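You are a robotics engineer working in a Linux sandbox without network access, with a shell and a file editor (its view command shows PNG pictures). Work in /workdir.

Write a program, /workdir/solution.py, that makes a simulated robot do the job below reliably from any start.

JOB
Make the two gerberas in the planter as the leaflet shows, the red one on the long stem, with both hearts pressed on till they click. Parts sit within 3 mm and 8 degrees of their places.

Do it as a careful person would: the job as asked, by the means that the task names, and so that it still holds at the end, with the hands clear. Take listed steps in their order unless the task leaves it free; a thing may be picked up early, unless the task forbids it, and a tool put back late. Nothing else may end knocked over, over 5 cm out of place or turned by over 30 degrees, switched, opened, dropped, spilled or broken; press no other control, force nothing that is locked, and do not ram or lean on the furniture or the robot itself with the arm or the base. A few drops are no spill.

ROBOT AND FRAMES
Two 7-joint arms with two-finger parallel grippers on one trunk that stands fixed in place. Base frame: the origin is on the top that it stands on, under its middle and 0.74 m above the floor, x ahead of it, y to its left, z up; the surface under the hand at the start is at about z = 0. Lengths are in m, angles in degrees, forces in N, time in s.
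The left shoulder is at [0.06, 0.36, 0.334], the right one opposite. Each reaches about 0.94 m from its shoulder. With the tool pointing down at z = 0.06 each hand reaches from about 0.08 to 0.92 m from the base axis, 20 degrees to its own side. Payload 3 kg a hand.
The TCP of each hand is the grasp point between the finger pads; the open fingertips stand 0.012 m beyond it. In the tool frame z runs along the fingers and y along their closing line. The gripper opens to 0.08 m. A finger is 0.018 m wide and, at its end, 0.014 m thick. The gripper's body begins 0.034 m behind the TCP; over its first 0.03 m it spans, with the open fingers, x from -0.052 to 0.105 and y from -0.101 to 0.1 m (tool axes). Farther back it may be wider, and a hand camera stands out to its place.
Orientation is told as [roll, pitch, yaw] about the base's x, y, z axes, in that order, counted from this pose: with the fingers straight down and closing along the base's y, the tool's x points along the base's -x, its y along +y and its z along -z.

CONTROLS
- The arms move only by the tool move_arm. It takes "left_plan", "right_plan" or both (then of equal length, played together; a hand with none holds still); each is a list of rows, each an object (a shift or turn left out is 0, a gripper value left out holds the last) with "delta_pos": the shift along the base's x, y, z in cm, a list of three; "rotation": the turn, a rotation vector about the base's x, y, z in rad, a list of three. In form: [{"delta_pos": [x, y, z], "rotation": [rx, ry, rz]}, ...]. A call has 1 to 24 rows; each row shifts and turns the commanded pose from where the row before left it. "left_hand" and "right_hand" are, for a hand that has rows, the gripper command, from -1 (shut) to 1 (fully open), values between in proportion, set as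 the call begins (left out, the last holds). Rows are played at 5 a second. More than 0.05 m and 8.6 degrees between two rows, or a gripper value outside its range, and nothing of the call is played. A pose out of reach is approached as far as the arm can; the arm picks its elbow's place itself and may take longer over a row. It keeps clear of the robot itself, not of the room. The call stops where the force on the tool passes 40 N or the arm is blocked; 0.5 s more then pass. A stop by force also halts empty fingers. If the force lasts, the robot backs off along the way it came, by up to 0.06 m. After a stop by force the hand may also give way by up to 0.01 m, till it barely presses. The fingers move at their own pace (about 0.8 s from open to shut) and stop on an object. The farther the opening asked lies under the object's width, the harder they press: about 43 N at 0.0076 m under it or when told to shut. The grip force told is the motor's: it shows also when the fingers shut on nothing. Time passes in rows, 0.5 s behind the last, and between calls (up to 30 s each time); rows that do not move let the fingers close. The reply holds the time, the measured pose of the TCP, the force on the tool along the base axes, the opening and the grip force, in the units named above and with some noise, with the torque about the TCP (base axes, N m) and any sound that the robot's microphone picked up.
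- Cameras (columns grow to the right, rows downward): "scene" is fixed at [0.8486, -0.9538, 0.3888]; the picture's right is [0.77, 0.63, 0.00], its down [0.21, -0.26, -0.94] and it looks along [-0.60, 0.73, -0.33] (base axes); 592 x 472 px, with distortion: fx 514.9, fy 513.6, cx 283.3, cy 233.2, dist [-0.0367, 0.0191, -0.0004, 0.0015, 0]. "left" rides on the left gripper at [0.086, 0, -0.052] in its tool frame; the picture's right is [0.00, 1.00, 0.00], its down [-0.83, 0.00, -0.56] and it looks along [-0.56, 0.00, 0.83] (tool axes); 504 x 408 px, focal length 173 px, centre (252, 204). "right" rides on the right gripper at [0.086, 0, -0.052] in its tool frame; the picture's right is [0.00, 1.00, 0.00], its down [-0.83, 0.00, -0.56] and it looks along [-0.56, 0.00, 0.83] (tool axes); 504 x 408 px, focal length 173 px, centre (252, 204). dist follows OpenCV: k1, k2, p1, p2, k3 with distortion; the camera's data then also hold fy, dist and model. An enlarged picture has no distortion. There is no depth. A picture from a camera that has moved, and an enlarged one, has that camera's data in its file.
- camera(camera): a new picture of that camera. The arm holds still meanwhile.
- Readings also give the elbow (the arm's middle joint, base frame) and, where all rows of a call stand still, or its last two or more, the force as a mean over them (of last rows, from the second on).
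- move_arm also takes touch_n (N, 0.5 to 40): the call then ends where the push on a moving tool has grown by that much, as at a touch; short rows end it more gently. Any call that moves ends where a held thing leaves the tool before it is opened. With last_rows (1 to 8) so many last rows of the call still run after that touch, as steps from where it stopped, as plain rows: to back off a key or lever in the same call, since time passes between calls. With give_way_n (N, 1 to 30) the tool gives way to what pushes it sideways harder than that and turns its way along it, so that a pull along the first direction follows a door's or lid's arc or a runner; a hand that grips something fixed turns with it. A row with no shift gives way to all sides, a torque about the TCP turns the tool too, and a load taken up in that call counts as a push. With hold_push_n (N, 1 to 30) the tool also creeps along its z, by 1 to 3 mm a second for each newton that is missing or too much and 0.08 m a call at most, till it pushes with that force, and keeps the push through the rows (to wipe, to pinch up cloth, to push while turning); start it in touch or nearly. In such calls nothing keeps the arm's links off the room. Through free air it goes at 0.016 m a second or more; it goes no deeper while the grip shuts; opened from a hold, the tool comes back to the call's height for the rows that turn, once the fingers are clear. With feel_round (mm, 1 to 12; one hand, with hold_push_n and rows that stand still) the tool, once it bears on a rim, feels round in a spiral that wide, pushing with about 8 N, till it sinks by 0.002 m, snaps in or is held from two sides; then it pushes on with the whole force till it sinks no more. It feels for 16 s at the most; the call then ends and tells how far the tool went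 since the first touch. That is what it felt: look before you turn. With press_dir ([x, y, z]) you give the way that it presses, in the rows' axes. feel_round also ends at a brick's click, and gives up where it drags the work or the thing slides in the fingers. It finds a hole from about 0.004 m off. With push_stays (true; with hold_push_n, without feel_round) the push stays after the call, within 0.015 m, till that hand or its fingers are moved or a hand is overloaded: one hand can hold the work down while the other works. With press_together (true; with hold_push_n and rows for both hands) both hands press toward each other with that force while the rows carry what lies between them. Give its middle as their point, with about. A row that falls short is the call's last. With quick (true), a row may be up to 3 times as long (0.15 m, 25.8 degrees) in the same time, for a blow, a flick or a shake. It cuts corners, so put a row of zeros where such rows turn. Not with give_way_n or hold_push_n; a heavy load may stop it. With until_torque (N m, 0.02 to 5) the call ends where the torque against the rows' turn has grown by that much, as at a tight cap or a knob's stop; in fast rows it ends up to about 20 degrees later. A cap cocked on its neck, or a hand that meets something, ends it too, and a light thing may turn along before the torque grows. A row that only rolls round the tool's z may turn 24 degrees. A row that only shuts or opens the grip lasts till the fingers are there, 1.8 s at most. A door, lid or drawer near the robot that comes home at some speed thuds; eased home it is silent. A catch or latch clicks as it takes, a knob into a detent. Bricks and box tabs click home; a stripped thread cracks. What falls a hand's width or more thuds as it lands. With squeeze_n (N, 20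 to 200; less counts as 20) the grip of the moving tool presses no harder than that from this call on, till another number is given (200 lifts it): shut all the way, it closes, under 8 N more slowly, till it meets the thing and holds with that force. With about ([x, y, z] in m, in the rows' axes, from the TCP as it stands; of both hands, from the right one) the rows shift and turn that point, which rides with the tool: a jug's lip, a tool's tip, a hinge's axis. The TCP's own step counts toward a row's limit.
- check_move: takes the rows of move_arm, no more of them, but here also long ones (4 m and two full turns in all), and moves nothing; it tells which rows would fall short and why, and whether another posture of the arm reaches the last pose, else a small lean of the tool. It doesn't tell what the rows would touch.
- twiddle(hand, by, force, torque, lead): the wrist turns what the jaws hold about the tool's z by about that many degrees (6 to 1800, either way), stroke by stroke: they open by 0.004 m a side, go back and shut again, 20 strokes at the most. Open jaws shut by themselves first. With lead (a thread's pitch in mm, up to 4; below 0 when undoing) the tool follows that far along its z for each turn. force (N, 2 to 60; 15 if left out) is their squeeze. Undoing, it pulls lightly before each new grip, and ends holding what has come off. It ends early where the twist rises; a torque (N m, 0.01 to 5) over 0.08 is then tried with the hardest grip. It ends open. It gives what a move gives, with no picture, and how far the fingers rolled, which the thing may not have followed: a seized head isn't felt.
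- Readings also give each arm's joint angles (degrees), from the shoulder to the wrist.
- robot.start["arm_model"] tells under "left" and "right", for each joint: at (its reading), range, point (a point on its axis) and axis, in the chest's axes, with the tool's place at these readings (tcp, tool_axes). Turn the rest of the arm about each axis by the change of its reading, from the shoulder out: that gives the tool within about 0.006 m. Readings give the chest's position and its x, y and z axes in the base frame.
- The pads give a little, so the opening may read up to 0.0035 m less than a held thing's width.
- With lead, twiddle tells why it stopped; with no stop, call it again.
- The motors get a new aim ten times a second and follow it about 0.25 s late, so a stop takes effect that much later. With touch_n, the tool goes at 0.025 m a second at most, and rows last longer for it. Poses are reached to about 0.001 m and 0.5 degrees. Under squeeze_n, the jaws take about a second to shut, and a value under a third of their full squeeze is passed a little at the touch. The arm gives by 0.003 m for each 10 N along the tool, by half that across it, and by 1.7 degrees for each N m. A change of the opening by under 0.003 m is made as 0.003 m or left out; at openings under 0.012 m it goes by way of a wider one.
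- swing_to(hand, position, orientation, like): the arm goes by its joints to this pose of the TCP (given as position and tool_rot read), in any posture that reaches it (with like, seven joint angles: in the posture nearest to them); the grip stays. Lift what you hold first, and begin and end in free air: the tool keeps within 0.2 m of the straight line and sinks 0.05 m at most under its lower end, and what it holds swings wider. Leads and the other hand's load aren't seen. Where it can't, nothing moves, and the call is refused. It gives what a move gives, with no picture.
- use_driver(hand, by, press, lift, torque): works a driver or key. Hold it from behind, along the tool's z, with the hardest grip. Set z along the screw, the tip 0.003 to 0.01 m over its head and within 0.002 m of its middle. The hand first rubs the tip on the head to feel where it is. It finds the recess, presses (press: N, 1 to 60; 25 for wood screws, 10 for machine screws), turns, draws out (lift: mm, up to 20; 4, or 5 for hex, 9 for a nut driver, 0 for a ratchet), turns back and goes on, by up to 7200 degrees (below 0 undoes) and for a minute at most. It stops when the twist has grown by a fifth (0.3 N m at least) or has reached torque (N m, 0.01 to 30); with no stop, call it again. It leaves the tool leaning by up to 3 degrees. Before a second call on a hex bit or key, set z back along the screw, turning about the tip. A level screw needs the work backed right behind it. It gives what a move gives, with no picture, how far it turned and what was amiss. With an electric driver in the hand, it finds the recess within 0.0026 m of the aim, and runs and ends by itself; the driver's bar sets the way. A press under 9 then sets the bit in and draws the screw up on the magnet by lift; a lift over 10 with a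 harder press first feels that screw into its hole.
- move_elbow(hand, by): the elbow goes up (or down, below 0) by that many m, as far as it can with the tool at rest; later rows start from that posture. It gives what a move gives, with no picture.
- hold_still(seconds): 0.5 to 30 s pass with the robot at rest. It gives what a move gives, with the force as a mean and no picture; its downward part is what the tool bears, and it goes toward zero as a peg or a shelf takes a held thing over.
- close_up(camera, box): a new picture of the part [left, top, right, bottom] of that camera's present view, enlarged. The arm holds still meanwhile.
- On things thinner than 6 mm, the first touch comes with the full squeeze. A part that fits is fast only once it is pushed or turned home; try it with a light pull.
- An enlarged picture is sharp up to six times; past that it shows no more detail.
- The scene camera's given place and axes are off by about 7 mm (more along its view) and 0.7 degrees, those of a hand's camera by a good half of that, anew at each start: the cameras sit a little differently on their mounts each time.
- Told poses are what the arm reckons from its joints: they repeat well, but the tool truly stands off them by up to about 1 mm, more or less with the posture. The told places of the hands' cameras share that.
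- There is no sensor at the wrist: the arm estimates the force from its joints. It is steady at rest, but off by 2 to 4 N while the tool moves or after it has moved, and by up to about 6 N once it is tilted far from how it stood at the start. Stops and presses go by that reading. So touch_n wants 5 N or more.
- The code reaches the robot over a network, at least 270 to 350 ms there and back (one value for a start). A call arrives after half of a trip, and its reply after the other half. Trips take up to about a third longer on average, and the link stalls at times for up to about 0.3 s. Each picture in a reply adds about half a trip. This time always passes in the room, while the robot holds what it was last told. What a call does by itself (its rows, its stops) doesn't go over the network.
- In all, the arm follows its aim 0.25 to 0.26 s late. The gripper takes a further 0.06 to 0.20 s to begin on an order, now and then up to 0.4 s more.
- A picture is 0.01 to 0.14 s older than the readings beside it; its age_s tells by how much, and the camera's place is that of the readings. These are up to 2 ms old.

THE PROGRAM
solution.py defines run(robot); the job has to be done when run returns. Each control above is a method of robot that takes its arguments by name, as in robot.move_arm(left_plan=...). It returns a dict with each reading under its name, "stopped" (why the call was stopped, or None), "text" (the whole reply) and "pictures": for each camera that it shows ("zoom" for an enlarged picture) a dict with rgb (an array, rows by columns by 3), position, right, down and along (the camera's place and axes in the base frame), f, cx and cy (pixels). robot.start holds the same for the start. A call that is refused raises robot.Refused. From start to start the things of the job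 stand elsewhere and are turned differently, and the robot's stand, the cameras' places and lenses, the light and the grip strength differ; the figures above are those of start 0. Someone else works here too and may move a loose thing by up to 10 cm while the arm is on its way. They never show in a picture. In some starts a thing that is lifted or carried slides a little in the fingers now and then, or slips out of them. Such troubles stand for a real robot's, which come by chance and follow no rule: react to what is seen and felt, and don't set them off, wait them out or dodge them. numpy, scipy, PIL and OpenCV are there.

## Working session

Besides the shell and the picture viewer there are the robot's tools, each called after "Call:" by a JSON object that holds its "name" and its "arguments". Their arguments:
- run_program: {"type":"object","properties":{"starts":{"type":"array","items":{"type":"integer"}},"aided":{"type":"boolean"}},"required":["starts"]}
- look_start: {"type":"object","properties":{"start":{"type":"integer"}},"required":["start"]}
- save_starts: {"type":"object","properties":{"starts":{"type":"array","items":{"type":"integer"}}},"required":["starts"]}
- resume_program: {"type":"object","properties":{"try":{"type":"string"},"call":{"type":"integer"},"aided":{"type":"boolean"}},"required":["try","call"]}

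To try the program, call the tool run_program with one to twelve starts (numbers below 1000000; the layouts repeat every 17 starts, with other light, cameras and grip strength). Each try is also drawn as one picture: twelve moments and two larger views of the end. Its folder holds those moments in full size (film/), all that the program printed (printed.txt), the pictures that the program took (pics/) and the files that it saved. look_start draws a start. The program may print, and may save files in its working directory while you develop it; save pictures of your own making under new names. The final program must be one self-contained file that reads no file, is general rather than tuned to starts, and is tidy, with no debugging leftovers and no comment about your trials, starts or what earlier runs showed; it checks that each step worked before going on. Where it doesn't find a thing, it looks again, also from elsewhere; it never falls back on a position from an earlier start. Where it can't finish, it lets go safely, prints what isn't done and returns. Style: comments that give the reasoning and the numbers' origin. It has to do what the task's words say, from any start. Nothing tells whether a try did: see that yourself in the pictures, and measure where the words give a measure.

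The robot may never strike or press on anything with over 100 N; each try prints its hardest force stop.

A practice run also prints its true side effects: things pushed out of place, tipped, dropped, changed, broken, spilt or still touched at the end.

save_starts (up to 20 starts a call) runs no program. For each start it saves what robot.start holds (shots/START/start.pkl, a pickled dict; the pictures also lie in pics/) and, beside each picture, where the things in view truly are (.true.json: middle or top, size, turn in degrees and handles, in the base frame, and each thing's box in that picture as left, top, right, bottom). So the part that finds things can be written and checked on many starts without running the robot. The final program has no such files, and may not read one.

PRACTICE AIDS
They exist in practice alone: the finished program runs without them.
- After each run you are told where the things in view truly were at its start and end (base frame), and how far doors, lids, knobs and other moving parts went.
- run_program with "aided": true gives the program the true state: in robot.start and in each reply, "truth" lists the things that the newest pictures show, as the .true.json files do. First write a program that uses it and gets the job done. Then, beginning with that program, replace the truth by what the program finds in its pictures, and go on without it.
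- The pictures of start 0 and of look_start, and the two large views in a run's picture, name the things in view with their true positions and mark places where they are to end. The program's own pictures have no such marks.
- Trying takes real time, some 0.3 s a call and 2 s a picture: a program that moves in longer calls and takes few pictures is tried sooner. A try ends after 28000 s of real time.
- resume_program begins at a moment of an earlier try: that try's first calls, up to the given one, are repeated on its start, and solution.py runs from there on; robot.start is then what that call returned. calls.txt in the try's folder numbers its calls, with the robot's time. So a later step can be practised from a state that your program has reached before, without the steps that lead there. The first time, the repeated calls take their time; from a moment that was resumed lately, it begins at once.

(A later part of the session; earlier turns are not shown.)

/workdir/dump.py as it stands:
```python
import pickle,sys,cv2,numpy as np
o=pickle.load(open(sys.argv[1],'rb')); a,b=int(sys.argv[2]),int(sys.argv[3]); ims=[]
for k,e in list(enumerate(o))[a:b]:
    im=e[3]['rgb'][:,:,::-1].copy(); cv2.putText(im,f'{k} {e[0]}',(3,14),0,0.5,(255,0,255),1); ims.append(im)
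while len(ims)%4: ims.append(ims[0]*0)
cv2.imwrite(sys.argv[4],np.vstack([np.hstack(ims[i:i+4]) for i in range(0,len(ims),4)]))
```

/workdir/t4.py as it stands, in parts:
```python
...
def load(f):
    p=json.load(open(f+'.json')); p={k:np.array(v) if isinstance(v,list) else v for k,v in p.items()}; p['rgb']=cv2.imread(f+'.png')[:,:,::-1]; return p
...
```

View /workdir/g0.png

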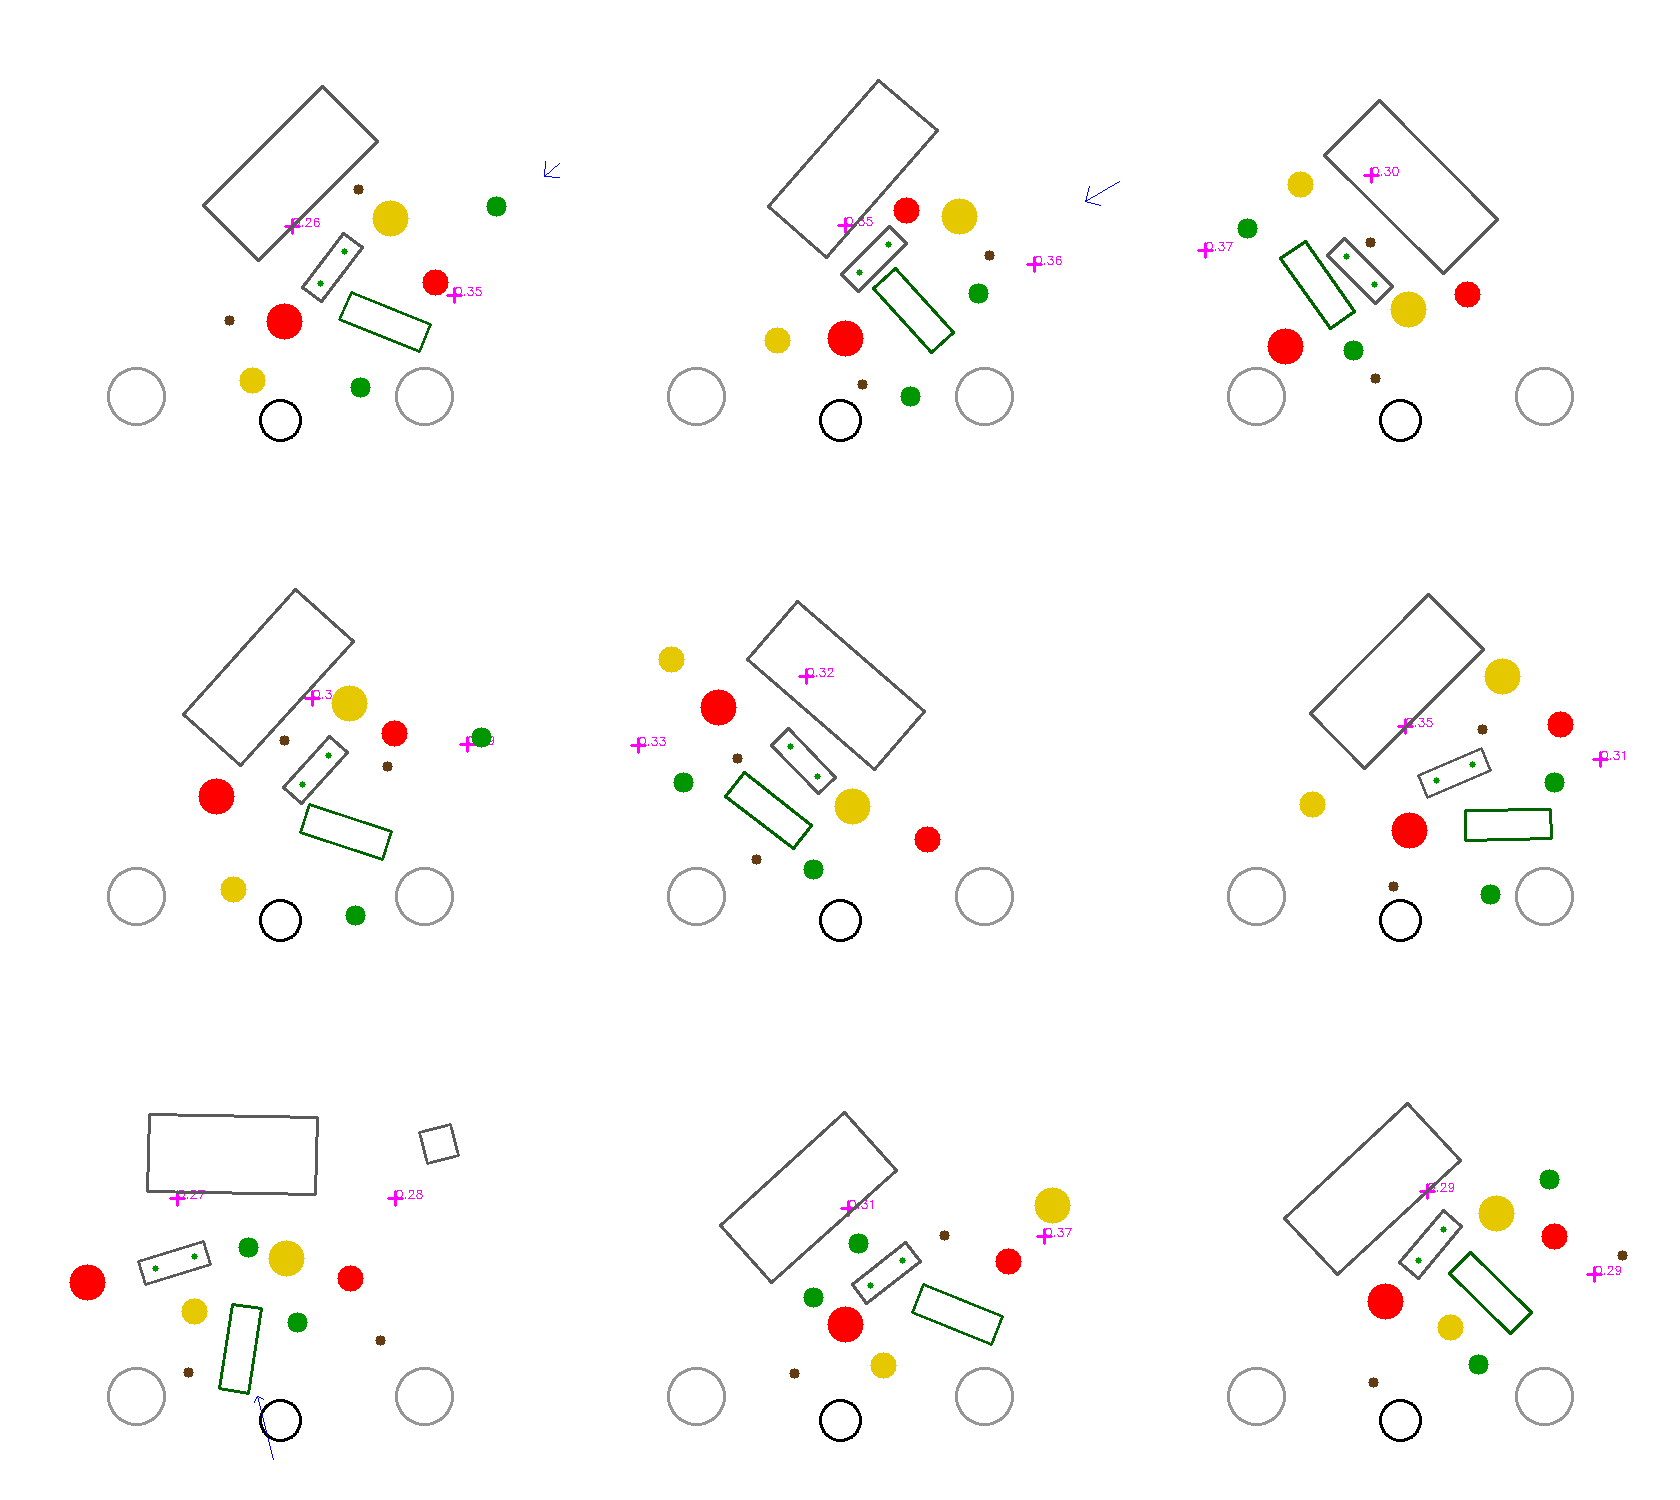

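View /workdir/g1.png

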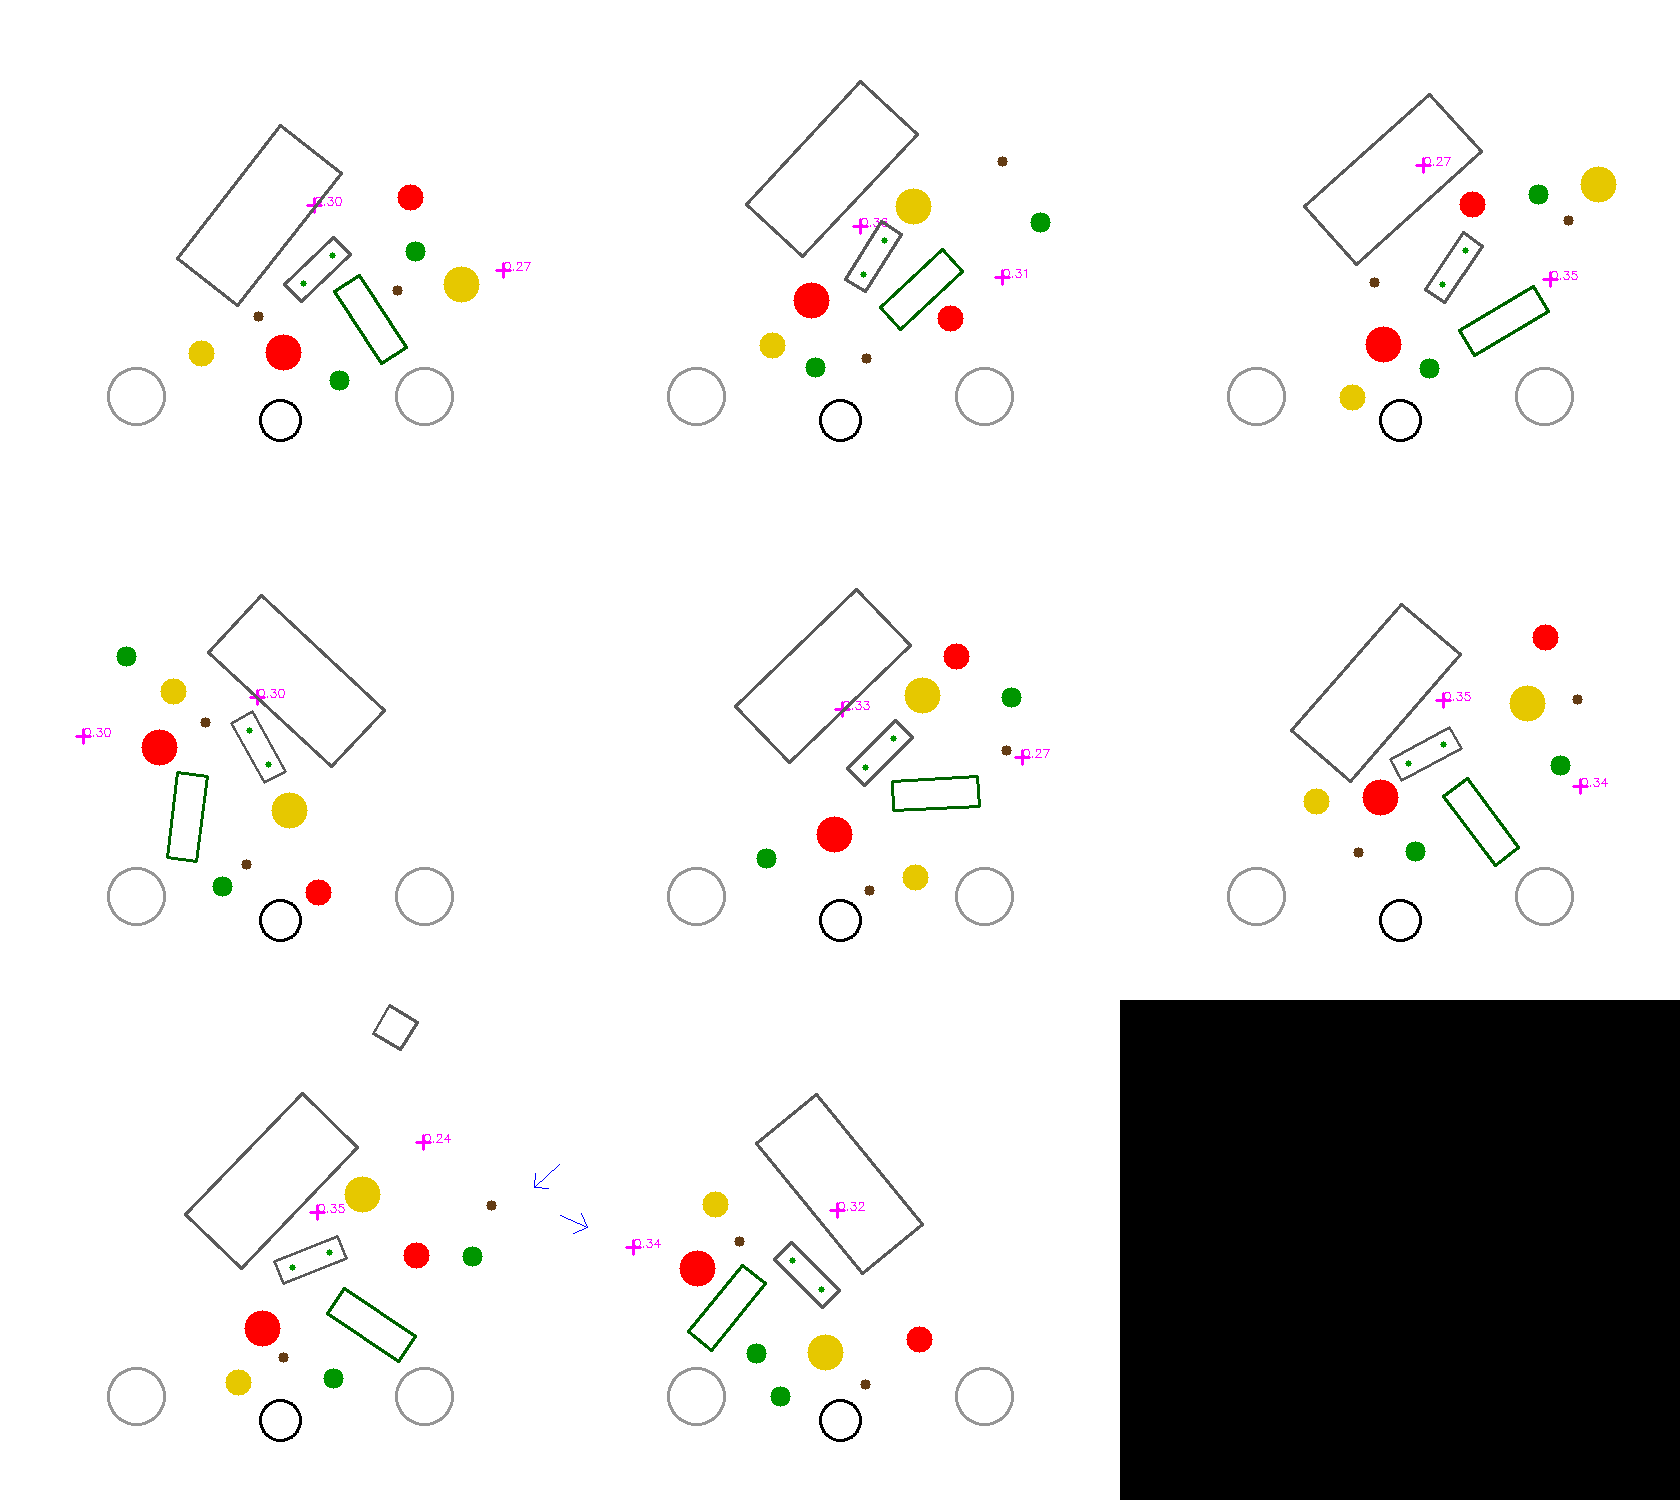

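```bash
cd /workdir; python3 -c "
import pickle
o=pickle.load(open('runs/007_start10/out.pkl','rb'))
print([(k,e[0]) for k,e in enumerate(o)])"; python3 dump.py runs/007_start10/out.pkl 0 12 m1.png;  python3 dump.py runs/007_start10/out.pkl 12 40 m2.png; python3 -c "
import cv2
for f in ('m1.png','m2.png'):
    i=cv2.imread(f); print(i.shape); cv2.imwrite(f,cv2.resize(i,None,fx=.7,fy=.7,interpolation=cv2.INTER_AREA))"
```

```text
[(0, 'stem_far'), (1, 'stem_near'), (2, 'stem_gripped'), (3, 'stem_held'), (4, 'stem_foot'), (5, 'over_socket'), (6, 'at_socket'), (7, 'planted'), (8, 'planted_far'), (9, 'stem_far'), (10, 'stem_near'), (11, 'stem_gripped'), (12, 'stem_held'), (13, 'stem_foot'), (14, 'over_socket'), (15, 'at_socket'), (16, 'planted'), (17, 'planted_far'), (18, 'ring_far'), (19, 'hub_far'), (20, 'hub_near'), (21, 'hub_gripped'), (22, 'hub_held'), (23, 'pin_far'), (24, 'pin_near'), (25, 'after'), (26, 'ring_far'), (27, 'hub_far'), (28, 'hub_near'), (29, 'hub_gripped'), (30, 'hub_held'), (31, 'pin_far'), (32, 'pin_near'), (33, 'after'), (34, 'ring_far'), (35, 'hub_far'), (36, 'hub_near'), (37, 'hub_gripped'), (38, 'hub_held'), (39, 'pin_far'), (40, 'pin_near'), (41, 'after')]
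(1224, 2016, 3)
(2856, 2016, 3)
```

View /workdir/m1.png

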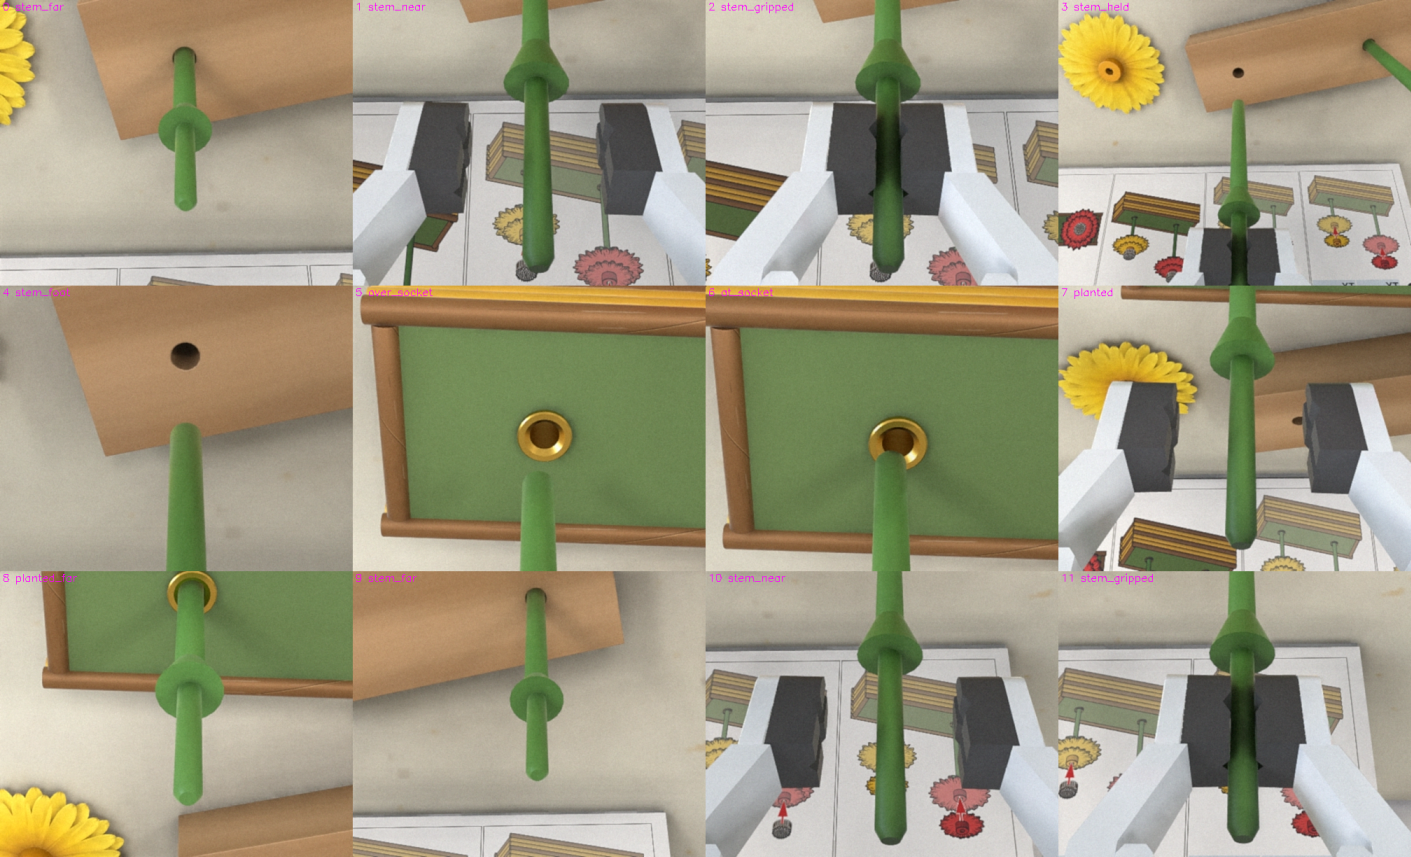

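View /workdir/m2.png

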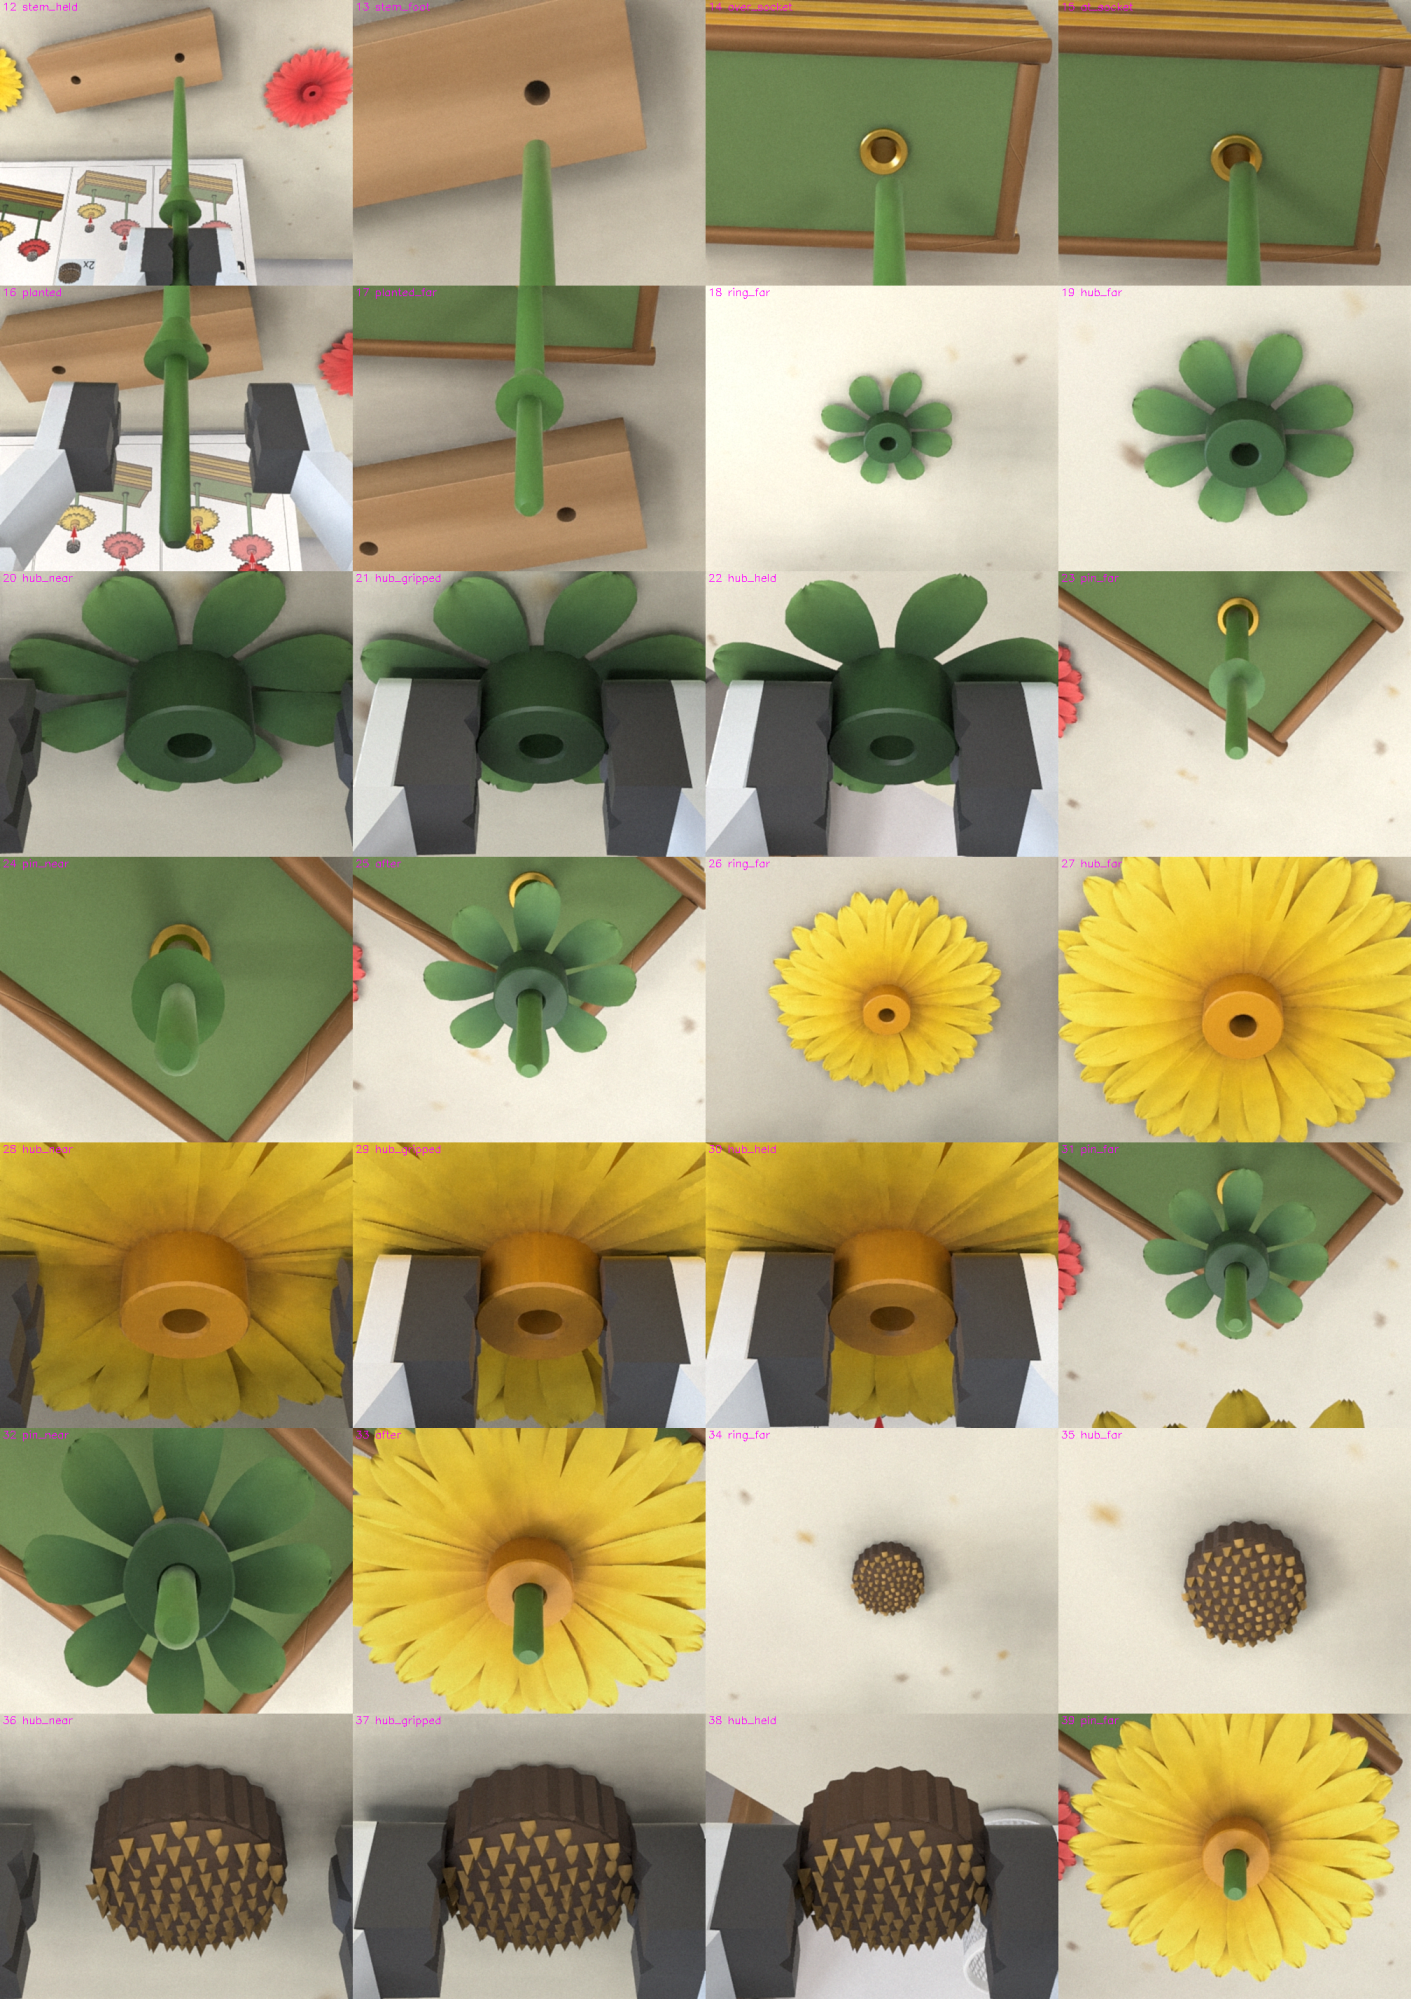

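```bash
cd /workdir; python3 -c "
import pickle,numpy as np
o=pickle.load(open('runs/007_start10/out.pkl','rb'))
for k in (0,1,19,20,21,22): 
    e=o[k]; print(e[0],e[1],e[2],{a:b for a,b in e[3].items() if a!='rgb'})
st=pickle.load(open('shots/0/start.pkl','rb')); print({k:v for k,v in st.items() if k not in('pictures','arm_model','text')}); print(st['text'])
"; cat runs/007_start10/printed.txt | cut -c1-260 | head -40
```

```text
stem_far [0.4502, -0.1105, 0.211] [0.0, -0.2, 45.0] {'position': array([ 0.3885, -0.1722,  0.2621]), 'right': array([-0.7078,  0.7065,  0.0016]), 'down': array([0.5834, 0.5832, 0.5652]), 'along': array([ 0.3984,  0.401 , -0.825 ]), 'f': 884.6, 'cx': 253.3, 'cy': 279.5, 'age_s': 0.052}
stem_near [0.4502, -0.1113, 0.1124] [0.1, -0.2, 45.0] {'position': array([ 0.3884, -0.1731,  0.1637]), 'right': array([-0.7075,  0.7067,  0.0017]), 'down': array([0.5835, 0.5828, 0.5656]), 'along': array([ 0.3986,  0.4011, -0.8247]), 'f': 628.2, 'cx': 249.6, 'cy': -76.2, 'age_s': 0.026}
hub_far [0.495, -0.5019, 0.0998] [0.1, 0.0, 0.2] {'position': array([ 0.4082, -0.5024,  0.1515]), 'right': array([-0.0032,  1.    ,  0.0036]), 'down': array([8.274e-01, 7.000e-04, 5.617e-01]), 'along': array([ 0.5617,  0.0048, -0.8273]), 'f': 1037.3, 'cx': 253.8, 'cy': 256.8, 'age_s': 0.024}
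hub_near [0.494, -0.5018, 0.0163] [0.1, 0.0, 0.2] {'position': array([ 0.4075, -0.5026,  0.0677]), 'right': array([-0.0031,  1.    ,  0.0038]), 'down': array([8.273e-01, 3.000e-04, 5.617e-01]), 'along': array([ 0.5617,  0.0049, -0.8273]), 'f': 989.3, 'cx': 254.3, 'cy': -196.3, 'age_s': 0.045}
hub_gripped [0.4941, -0.5018, 0.0163] [0.2, 0.0, 0.2] {'position': array([ 0.4075, -0.5026,  0.0677]), 'right': array([-0.0031,  1.    ,  0.0038]), 'down': array([8.273e-01, 4.000e-04, 5.617e-01]), 'along': array([ 0.5617,  0.0049, -0.8273]), 'f': 987.9, 'cx': 254.3, 'cy': -195.1, 'age_s': 0.049}
hub_held [0.4759, -0.4634, 0.28] [0.1, 0.1, 0.2] {'position': array([ 0.3894, -0.4641,  0.3314]), 'right': array([-0.0031,  1.    ,  0.0036]), 'down': array([8.273e-01, 6.000e-04, 5.618e-01]), 'along': array([ 0.5618,  0.0047, -0.8273]), 'f': 981.2, 'cx': 252.0, 'cy': -189.9, 'age_s': 0.035}
{'stopped': None, 'clock': 0.0, 'left_position': [0.4842, -0.0304, 0.262], 'left_tool_rot': [0.0, 0.0, 0.0], 'left_wrist_force': [0.0, 0.0, 0.0], 'left_wrist_torque': [0.0, 0.0, 0.0], 'left_width': 0.0801, 'left_grip_force': 0.0, 'left_joint angles': [39.5, 9.1, 3.2, 117.6, -0.6, 53.2, 43.1], 'left_elbow': [0.1588, 0.2729, 0.6329], 'right_position': [0.3109, -0.4364, 0.3536], 'right_tool_rot': [-0.1, 0.1, 0.0], 'right_wrist_force': [0.0, 0.0, 0.0], 'right_wrist_torque': [0.0, 0.0, 0.0], 'right_width': 0.0801, 'right_grip_force': 0.0, 'right_joint angles': [4.8, -59.2, -17.7, 160.5, -15.6, 78.0, -1.1], 'right_elbow': [-0.1681, -0.4039, 0.5631], 'chest position': [-0.0001, 0.0002, 0.3342], 'chest axes': [[1.0, -0.0002, 0.0], [0.0002, 1.0, 0.0], [0.0, 0.0, 1.0]]}
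clock: 0.0
left_position: [0.4842, -0.0304, 0.262]
left_tool_rot: [0.0, 0.0, 0.0]
left_wrist_force: [0.0, 0.0, 0.0]
left_wrist_torque: [0.0, 0.0, 0.0]
left_width: 0.0801
left_grip_force: 0.0
left_joint angles: [39.5, 9.1, 3.2, 117.6, -0.6, 53.2, 43.1]
left_elbow: [0.1588, 0.2729, 0.6329]
right_position: [0.3109, -0.4364, 0.3536]
right_tool_rot: [-0.1, 0.1, 0.0]
right_wrist_force: [0.0, 0.0, 0.0]
right_wrist_torque: [0.0, 0.0, 0.0]
right_width: 0.0801
right_grip_force: 0.0
right_joint angles: [4.8, -59.2, -17.7, 160.5, -15.6, 78.0, -1.1]
right_elbow: [-0.1681, -0.4039, 0.5631]
chest position: [-0.0001, 0.0002, 0.3342]
chest axes: [[1.0, -0.0002, 0.0], [0.0002, 1.0, 0.0], [0.0, 0.0, 1.0]]
swing 2.5 [0.2796, 0.08, 0.4498] [0.1, 0.1, -45.9] F [0.5, 0.1, 0.4] w 0.0801 0.1 [50.2, -36.9, 1.4, 136.0, 0.7, 81.0, 5.2] None {}
swing 4.9 [0.45, -0.1101, 0.2108] [0.0, -0.1, 45.1] F [0.2, -1.1, 0.6] w 0.0801 0.0 [30.4, -3.8, 2.3, 143.0, 0.3, 40.7, -12.7] None {}
grip 6.6 [0.4502, -0.1105, 0.211] [0.0, -0.2, 45.0] F [0.3, -0.9, 0.5] w 0.0303 0.1 [30.3, -3.8, 2.3, 143.1, 0.3, 40.6, -12.7] None {'left_mean force': [0.59, 0.39, 0.16], 'right_mean force': [0.38, -1.21, 0.42]}
move 8.8 [0.4502, -0.1113, 0.1124] [0.1, -0.2, 45.0] F [-0.1, 1.0, 1.3] w 0.0303 0.0 [29.9, 9.9, 2.5, 144.8, -0.8, 25.2, -12.0] None {}
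grip 10.8 [0.45, -0.1112, 0.1126] [0.0, -0.2, 45.0] F [-0.3, 1.0, 1.6] w 0.0054 28.9 [29.9, 9.8, 2.4, 144.9, -0.8, 25.1, -12.0] None {'left_mean force': [0.59, 0.35, 0.15], 'right_mean force': [-0.13, 1.05, 1.45]}
move 12.8 [0.4503, -0.1113, 0.142] [0.0, -0.2, 45.0] F [-0.5, -0.2, -0.8] w 0.0054 28.9 [29.7, 5.4, 2.7, 144.9, -0.4, 29.6, -12.3] None {}
move 14.0 [0.4499, -0.1111, 0.1907] [0.0, -0.2, 45.0] F [0.8, 0.3, -2.0] w 0.0054 29.7 [29.5, -1.4, 3.0, 144.0, 0.3, 37.3, -12.7] None {}
move 17.1 [0.3669, -0.248, 0.1873] [0.0, -0.3, 45.1] F [0.3, 2.0, 0.3] w 0.0054 28.5 [24.8, -24.4, -5.7, 168.2, -3.8, 35.9, -22.4] None {}
move 18.8 [0.3672, -0.2477, 0.17] [0.0, -0.2, 45.0] F [-0.1, 0.3, 0.7] w 0.0054 28.9 [24.9, -20.8, -5.8, 168.7, -3.7, 31.9, -22.5] None {}
   truth [('short green stem', [0.368, -0.247, 0.123], 0, [0.057, 0.188])]
insert 23.1 [0.3669, -0.2468, 0.1327] [0.0, -0.1, 45.0] F [-0.4, 0.4, 2.8] w 0.0054 28.6 [25.3, -12.5, -5.9, 169.4, -3.1, 23.0, -22.7] stopped in row 12 (right hand): the force on the tool changed by as much as was asked; the commanded pose now lies on the row
   truth [('short green stem', [0.367, -0.247, 0.086], 1, [0.02, 0.151])]
push 25.5 [0.3673, -0.247, 0.1327] [0.1, -0.3, 45.0] F [-0.1, 1.3, 2.1] w 0.0054 28.9 [25.3, -12.5, -6.1, 169.4, -2.8, 22.9, -23.0] stopped in row 5 (right hand): the force on the tool changed by as much as was asked; the commanded pose now lies on the row's l
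   truth [('short green stem', [0.367, -0.247, 0.086], 1, [0.02, 0.151])]
grip 27.6 [0.3673, -0.247, 0.1326] [0.1, -0.3, 45.0] F [0.2, -0.4, 1.0] w 0.0303 0.2 [25.3, -12.5, -6.1, 169.4, -2.8, 22.9, -23.0] None {'left_mean force': [0.33, 0.73, -0.03], 'right_mean force': [0.04, -0.22, 1.12]}
move 29.6 [0.3664, -0.2476, 0.212] [0.1, 0.0, 45.0] F [0.9, 0.2, -0.7] w 0.0303 0.0 [24.4, -28.6, -5.1, 166.8, -3.4, 41.7, -22.5] None {}
   truth [('short green stem', [0.366, -0.247, 0.086], 1, [0.02, 0.151])]
swing 32.4 [0.3646, -0.0575, 0.2458] [-0.5, 0.2, 45.0] F [0.5, -0.3, -0.5] w 0.0303 0.0 [44.9, -13.2, 0.0, 147.2, -0.7, 46.2, 0.4] None {}
grip 33.5 [0.365, -0.0583, 0.2459] [-0.1, 0.1, 45.0] F [0.3, 0.2, -0.8] w 0.0303 0.0 [44.9, -13.2, -0.2, 147.3, -0.2, 46.1, -0.1] None {'left_mean force': [0.39, 1.0, 0.08], 'right_mean force': [0.34, 0.14, -0.92]}
move 35.7 [0.3647, -0.0577, 0.148] [-0.1, 0.2, 45.0] F [1.5, -0.3, 1.7] w 0.0303 0.0 [44.3, 0.0, 0.4, 150.8, -0.1, 29.4, -0.1] None {}
grip 37.7 [0.3646, -0.0581, 0.1479] [-0.1, 0.1, 45.0] F [1.7, -0.2, 1.4] w 0.0054 28.6 [44.3, -0.1, 0.4, 150.9, -0.1, 29.3, -0.1] None {'left_mean force': [0.32, 0.95, 0.09], 'right_mean force': [1.57, -0.22, 1.32]}
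move 39.8 [0.3652, -0.0579, 0.1768] [-0.1, 0.1, 45.0] F [0.5, 0.2, -2.1] w 0.0054 28.9 [44.1, -4.4, 0.6, 150.3, -0.1, 34.2, -0.2] None {}
move 41.1 [0.3646, -0.0579, 0.2253] [-0.1, 0.1, 45.0] F [0.8, -0.5, -1.3] w 0.0054 28.7 [43.9, -10.9, 0.9, 148.4, 0.1, 42.7, -0.3] None {}
move 44.0 [0.2855, -0.1598, 0.2225] [-0.1, 0.1, 45.0] F [1.1, 1.2, 0.0] w 0.0054 29.4 [42.0, -36.0, -0.4, 170.2, -0.4, 45.9, -3.0] None {}
move 45.7 [0.2851, -0.1597, 0.2056] [-0.1, 0.1, 45.0] F [0.6, 1.4, 1.2] w 0.0054 29.0 [41.9, -33.2, -0.3, 171.3, -0.4, 42.0, -3.0] None {}
   truth [('long green stem', [0.285, -0.16, 0.141], 0, [0.058, 0.224])]
insert 50.0 [0.2857, -0.1601, 0.1678] [-0.2, 0.0, 45.0] F [2.2, 1.1, 0.8] w 0.0054 29.4 [41.6, -25.6, -0.1, 173.2, -0.5, 32.4, -3.0] stopped in row 12 (right hand): the force on the tool changed by as much as was asked; the commanded pose now lies on the row's
   truth [('long green stem', [0.286, -0.161, 0.103], 1, [0.02, 0.186])]
push 52.7 [0.2858, -0.1594, 0.1677] [-0.4, -0.4, 45.0] F [2.5, 0.9, 0.6] w 0.0054 29.3 [41.5, -25.6, 0.2, 173.4, -0.5, 31.9, -2.9] stopped in row 6 (right hand): the force on the tool changed by as much as was asked; the commanded pose now lies on the row's li
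   truth [('long green stem', [0.286, -0.161, 0.103], 1, [0.02, 0.186])]
grip 54.5 [0.2855, -0.1601, 0.1674] [0.1, -0.1, 45.0] F [1.2, 1.1, 0.3] w 0.0303 0.0 [41.8, -25.6, -0.3, 173.2, -0.1, 32.3, -3.4] None {'left_mean force': [0.54, 1.15, 0.4], 'right_mean force': [1.55, 1.0, 0.3]}
move 56.5 [0.2854, -0.1605, 0.2471] [0.1, -0.1, 45.0] F [-0.2, 0.9, -1.4] w 0.0303 0.0 [41.5, -39.8, 0.0, 168.5, 0.1, 51.2, -3.6] None {}
   truth [('long green stem', [0.286, -0.162, 0.103], 0, [0.02, 0.186])]
move 58.8 [0.285, -0.1604, 0.2804] [0.1, -0.1, 45.0] F [-0.3, -1.1, -0.9] w 0.0303 0.0 [41.4, -43.4, 0.1, 165.3, 0.2, 58.0, -3.6] None {}
swing 61.3 [0.4569, -0.4261, 0.3] [0.3, 0.1, 0.1] F [-0.5, 2.2, 0.0] w 0.0303 0.2 [-8.8, -23.1, -0.7, 147.7, 0.0, 55.6, -9.6] None {}
move 63.7 [0.4952, -0.5021, 0.0997] [0.2, 0.1, 0.2] F [0.0, -0.2, -0.4] w 0.0303 0.0 [-12.5, 11.4, -5.2, 145.4, 3.0, 23.4, -20.5] None {}
grip 65.0 [0.495, -0.5019, 0.0998] [0.1, 0.0, 0.2] F [0.3, -0.4, -0.3] w 0.0453 0.0 [-12.4, 11.4, -5.2, 145.5, 2.9, 23.2, -20.4] None {'left_mean force': [0.59, 0.98, 0.35], 'right_mean force': [0.1, -0.23, -0.42]}
move 67.5 [0.4949, -0.502, 0.0253] [0.2, 0.0, 0.2] F [0.1, 1.7, 0.2] w 0.0453 0.0 [-14.2, 24.2, -2.9, 143.1, 5.9, 13.0, -22.7] None {}
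touch 70.0 [0.4957, -0.502, 0.0154] [0.1, 0.0, 0.2] F [-0.2, 0.1, 1.0] w 0.0453 0.2 [-14.5, 26.0, -2.5, 142.4, 6.1, 11.7, -22.8] stopped in row 8 (right hand): the force on the tool changed by as much as was asked; the commanded pose now lies on the row's line
move 71.1 [0.494, -0.5018, 0.0163] [0.1, 0.0, 0.2] F [0.4, 0.3, -0.5] w 0.0453 0.1 [-14.5, 25.7, -2.5, 142.7, 6.1, 11.7, -22.8] None {}
```

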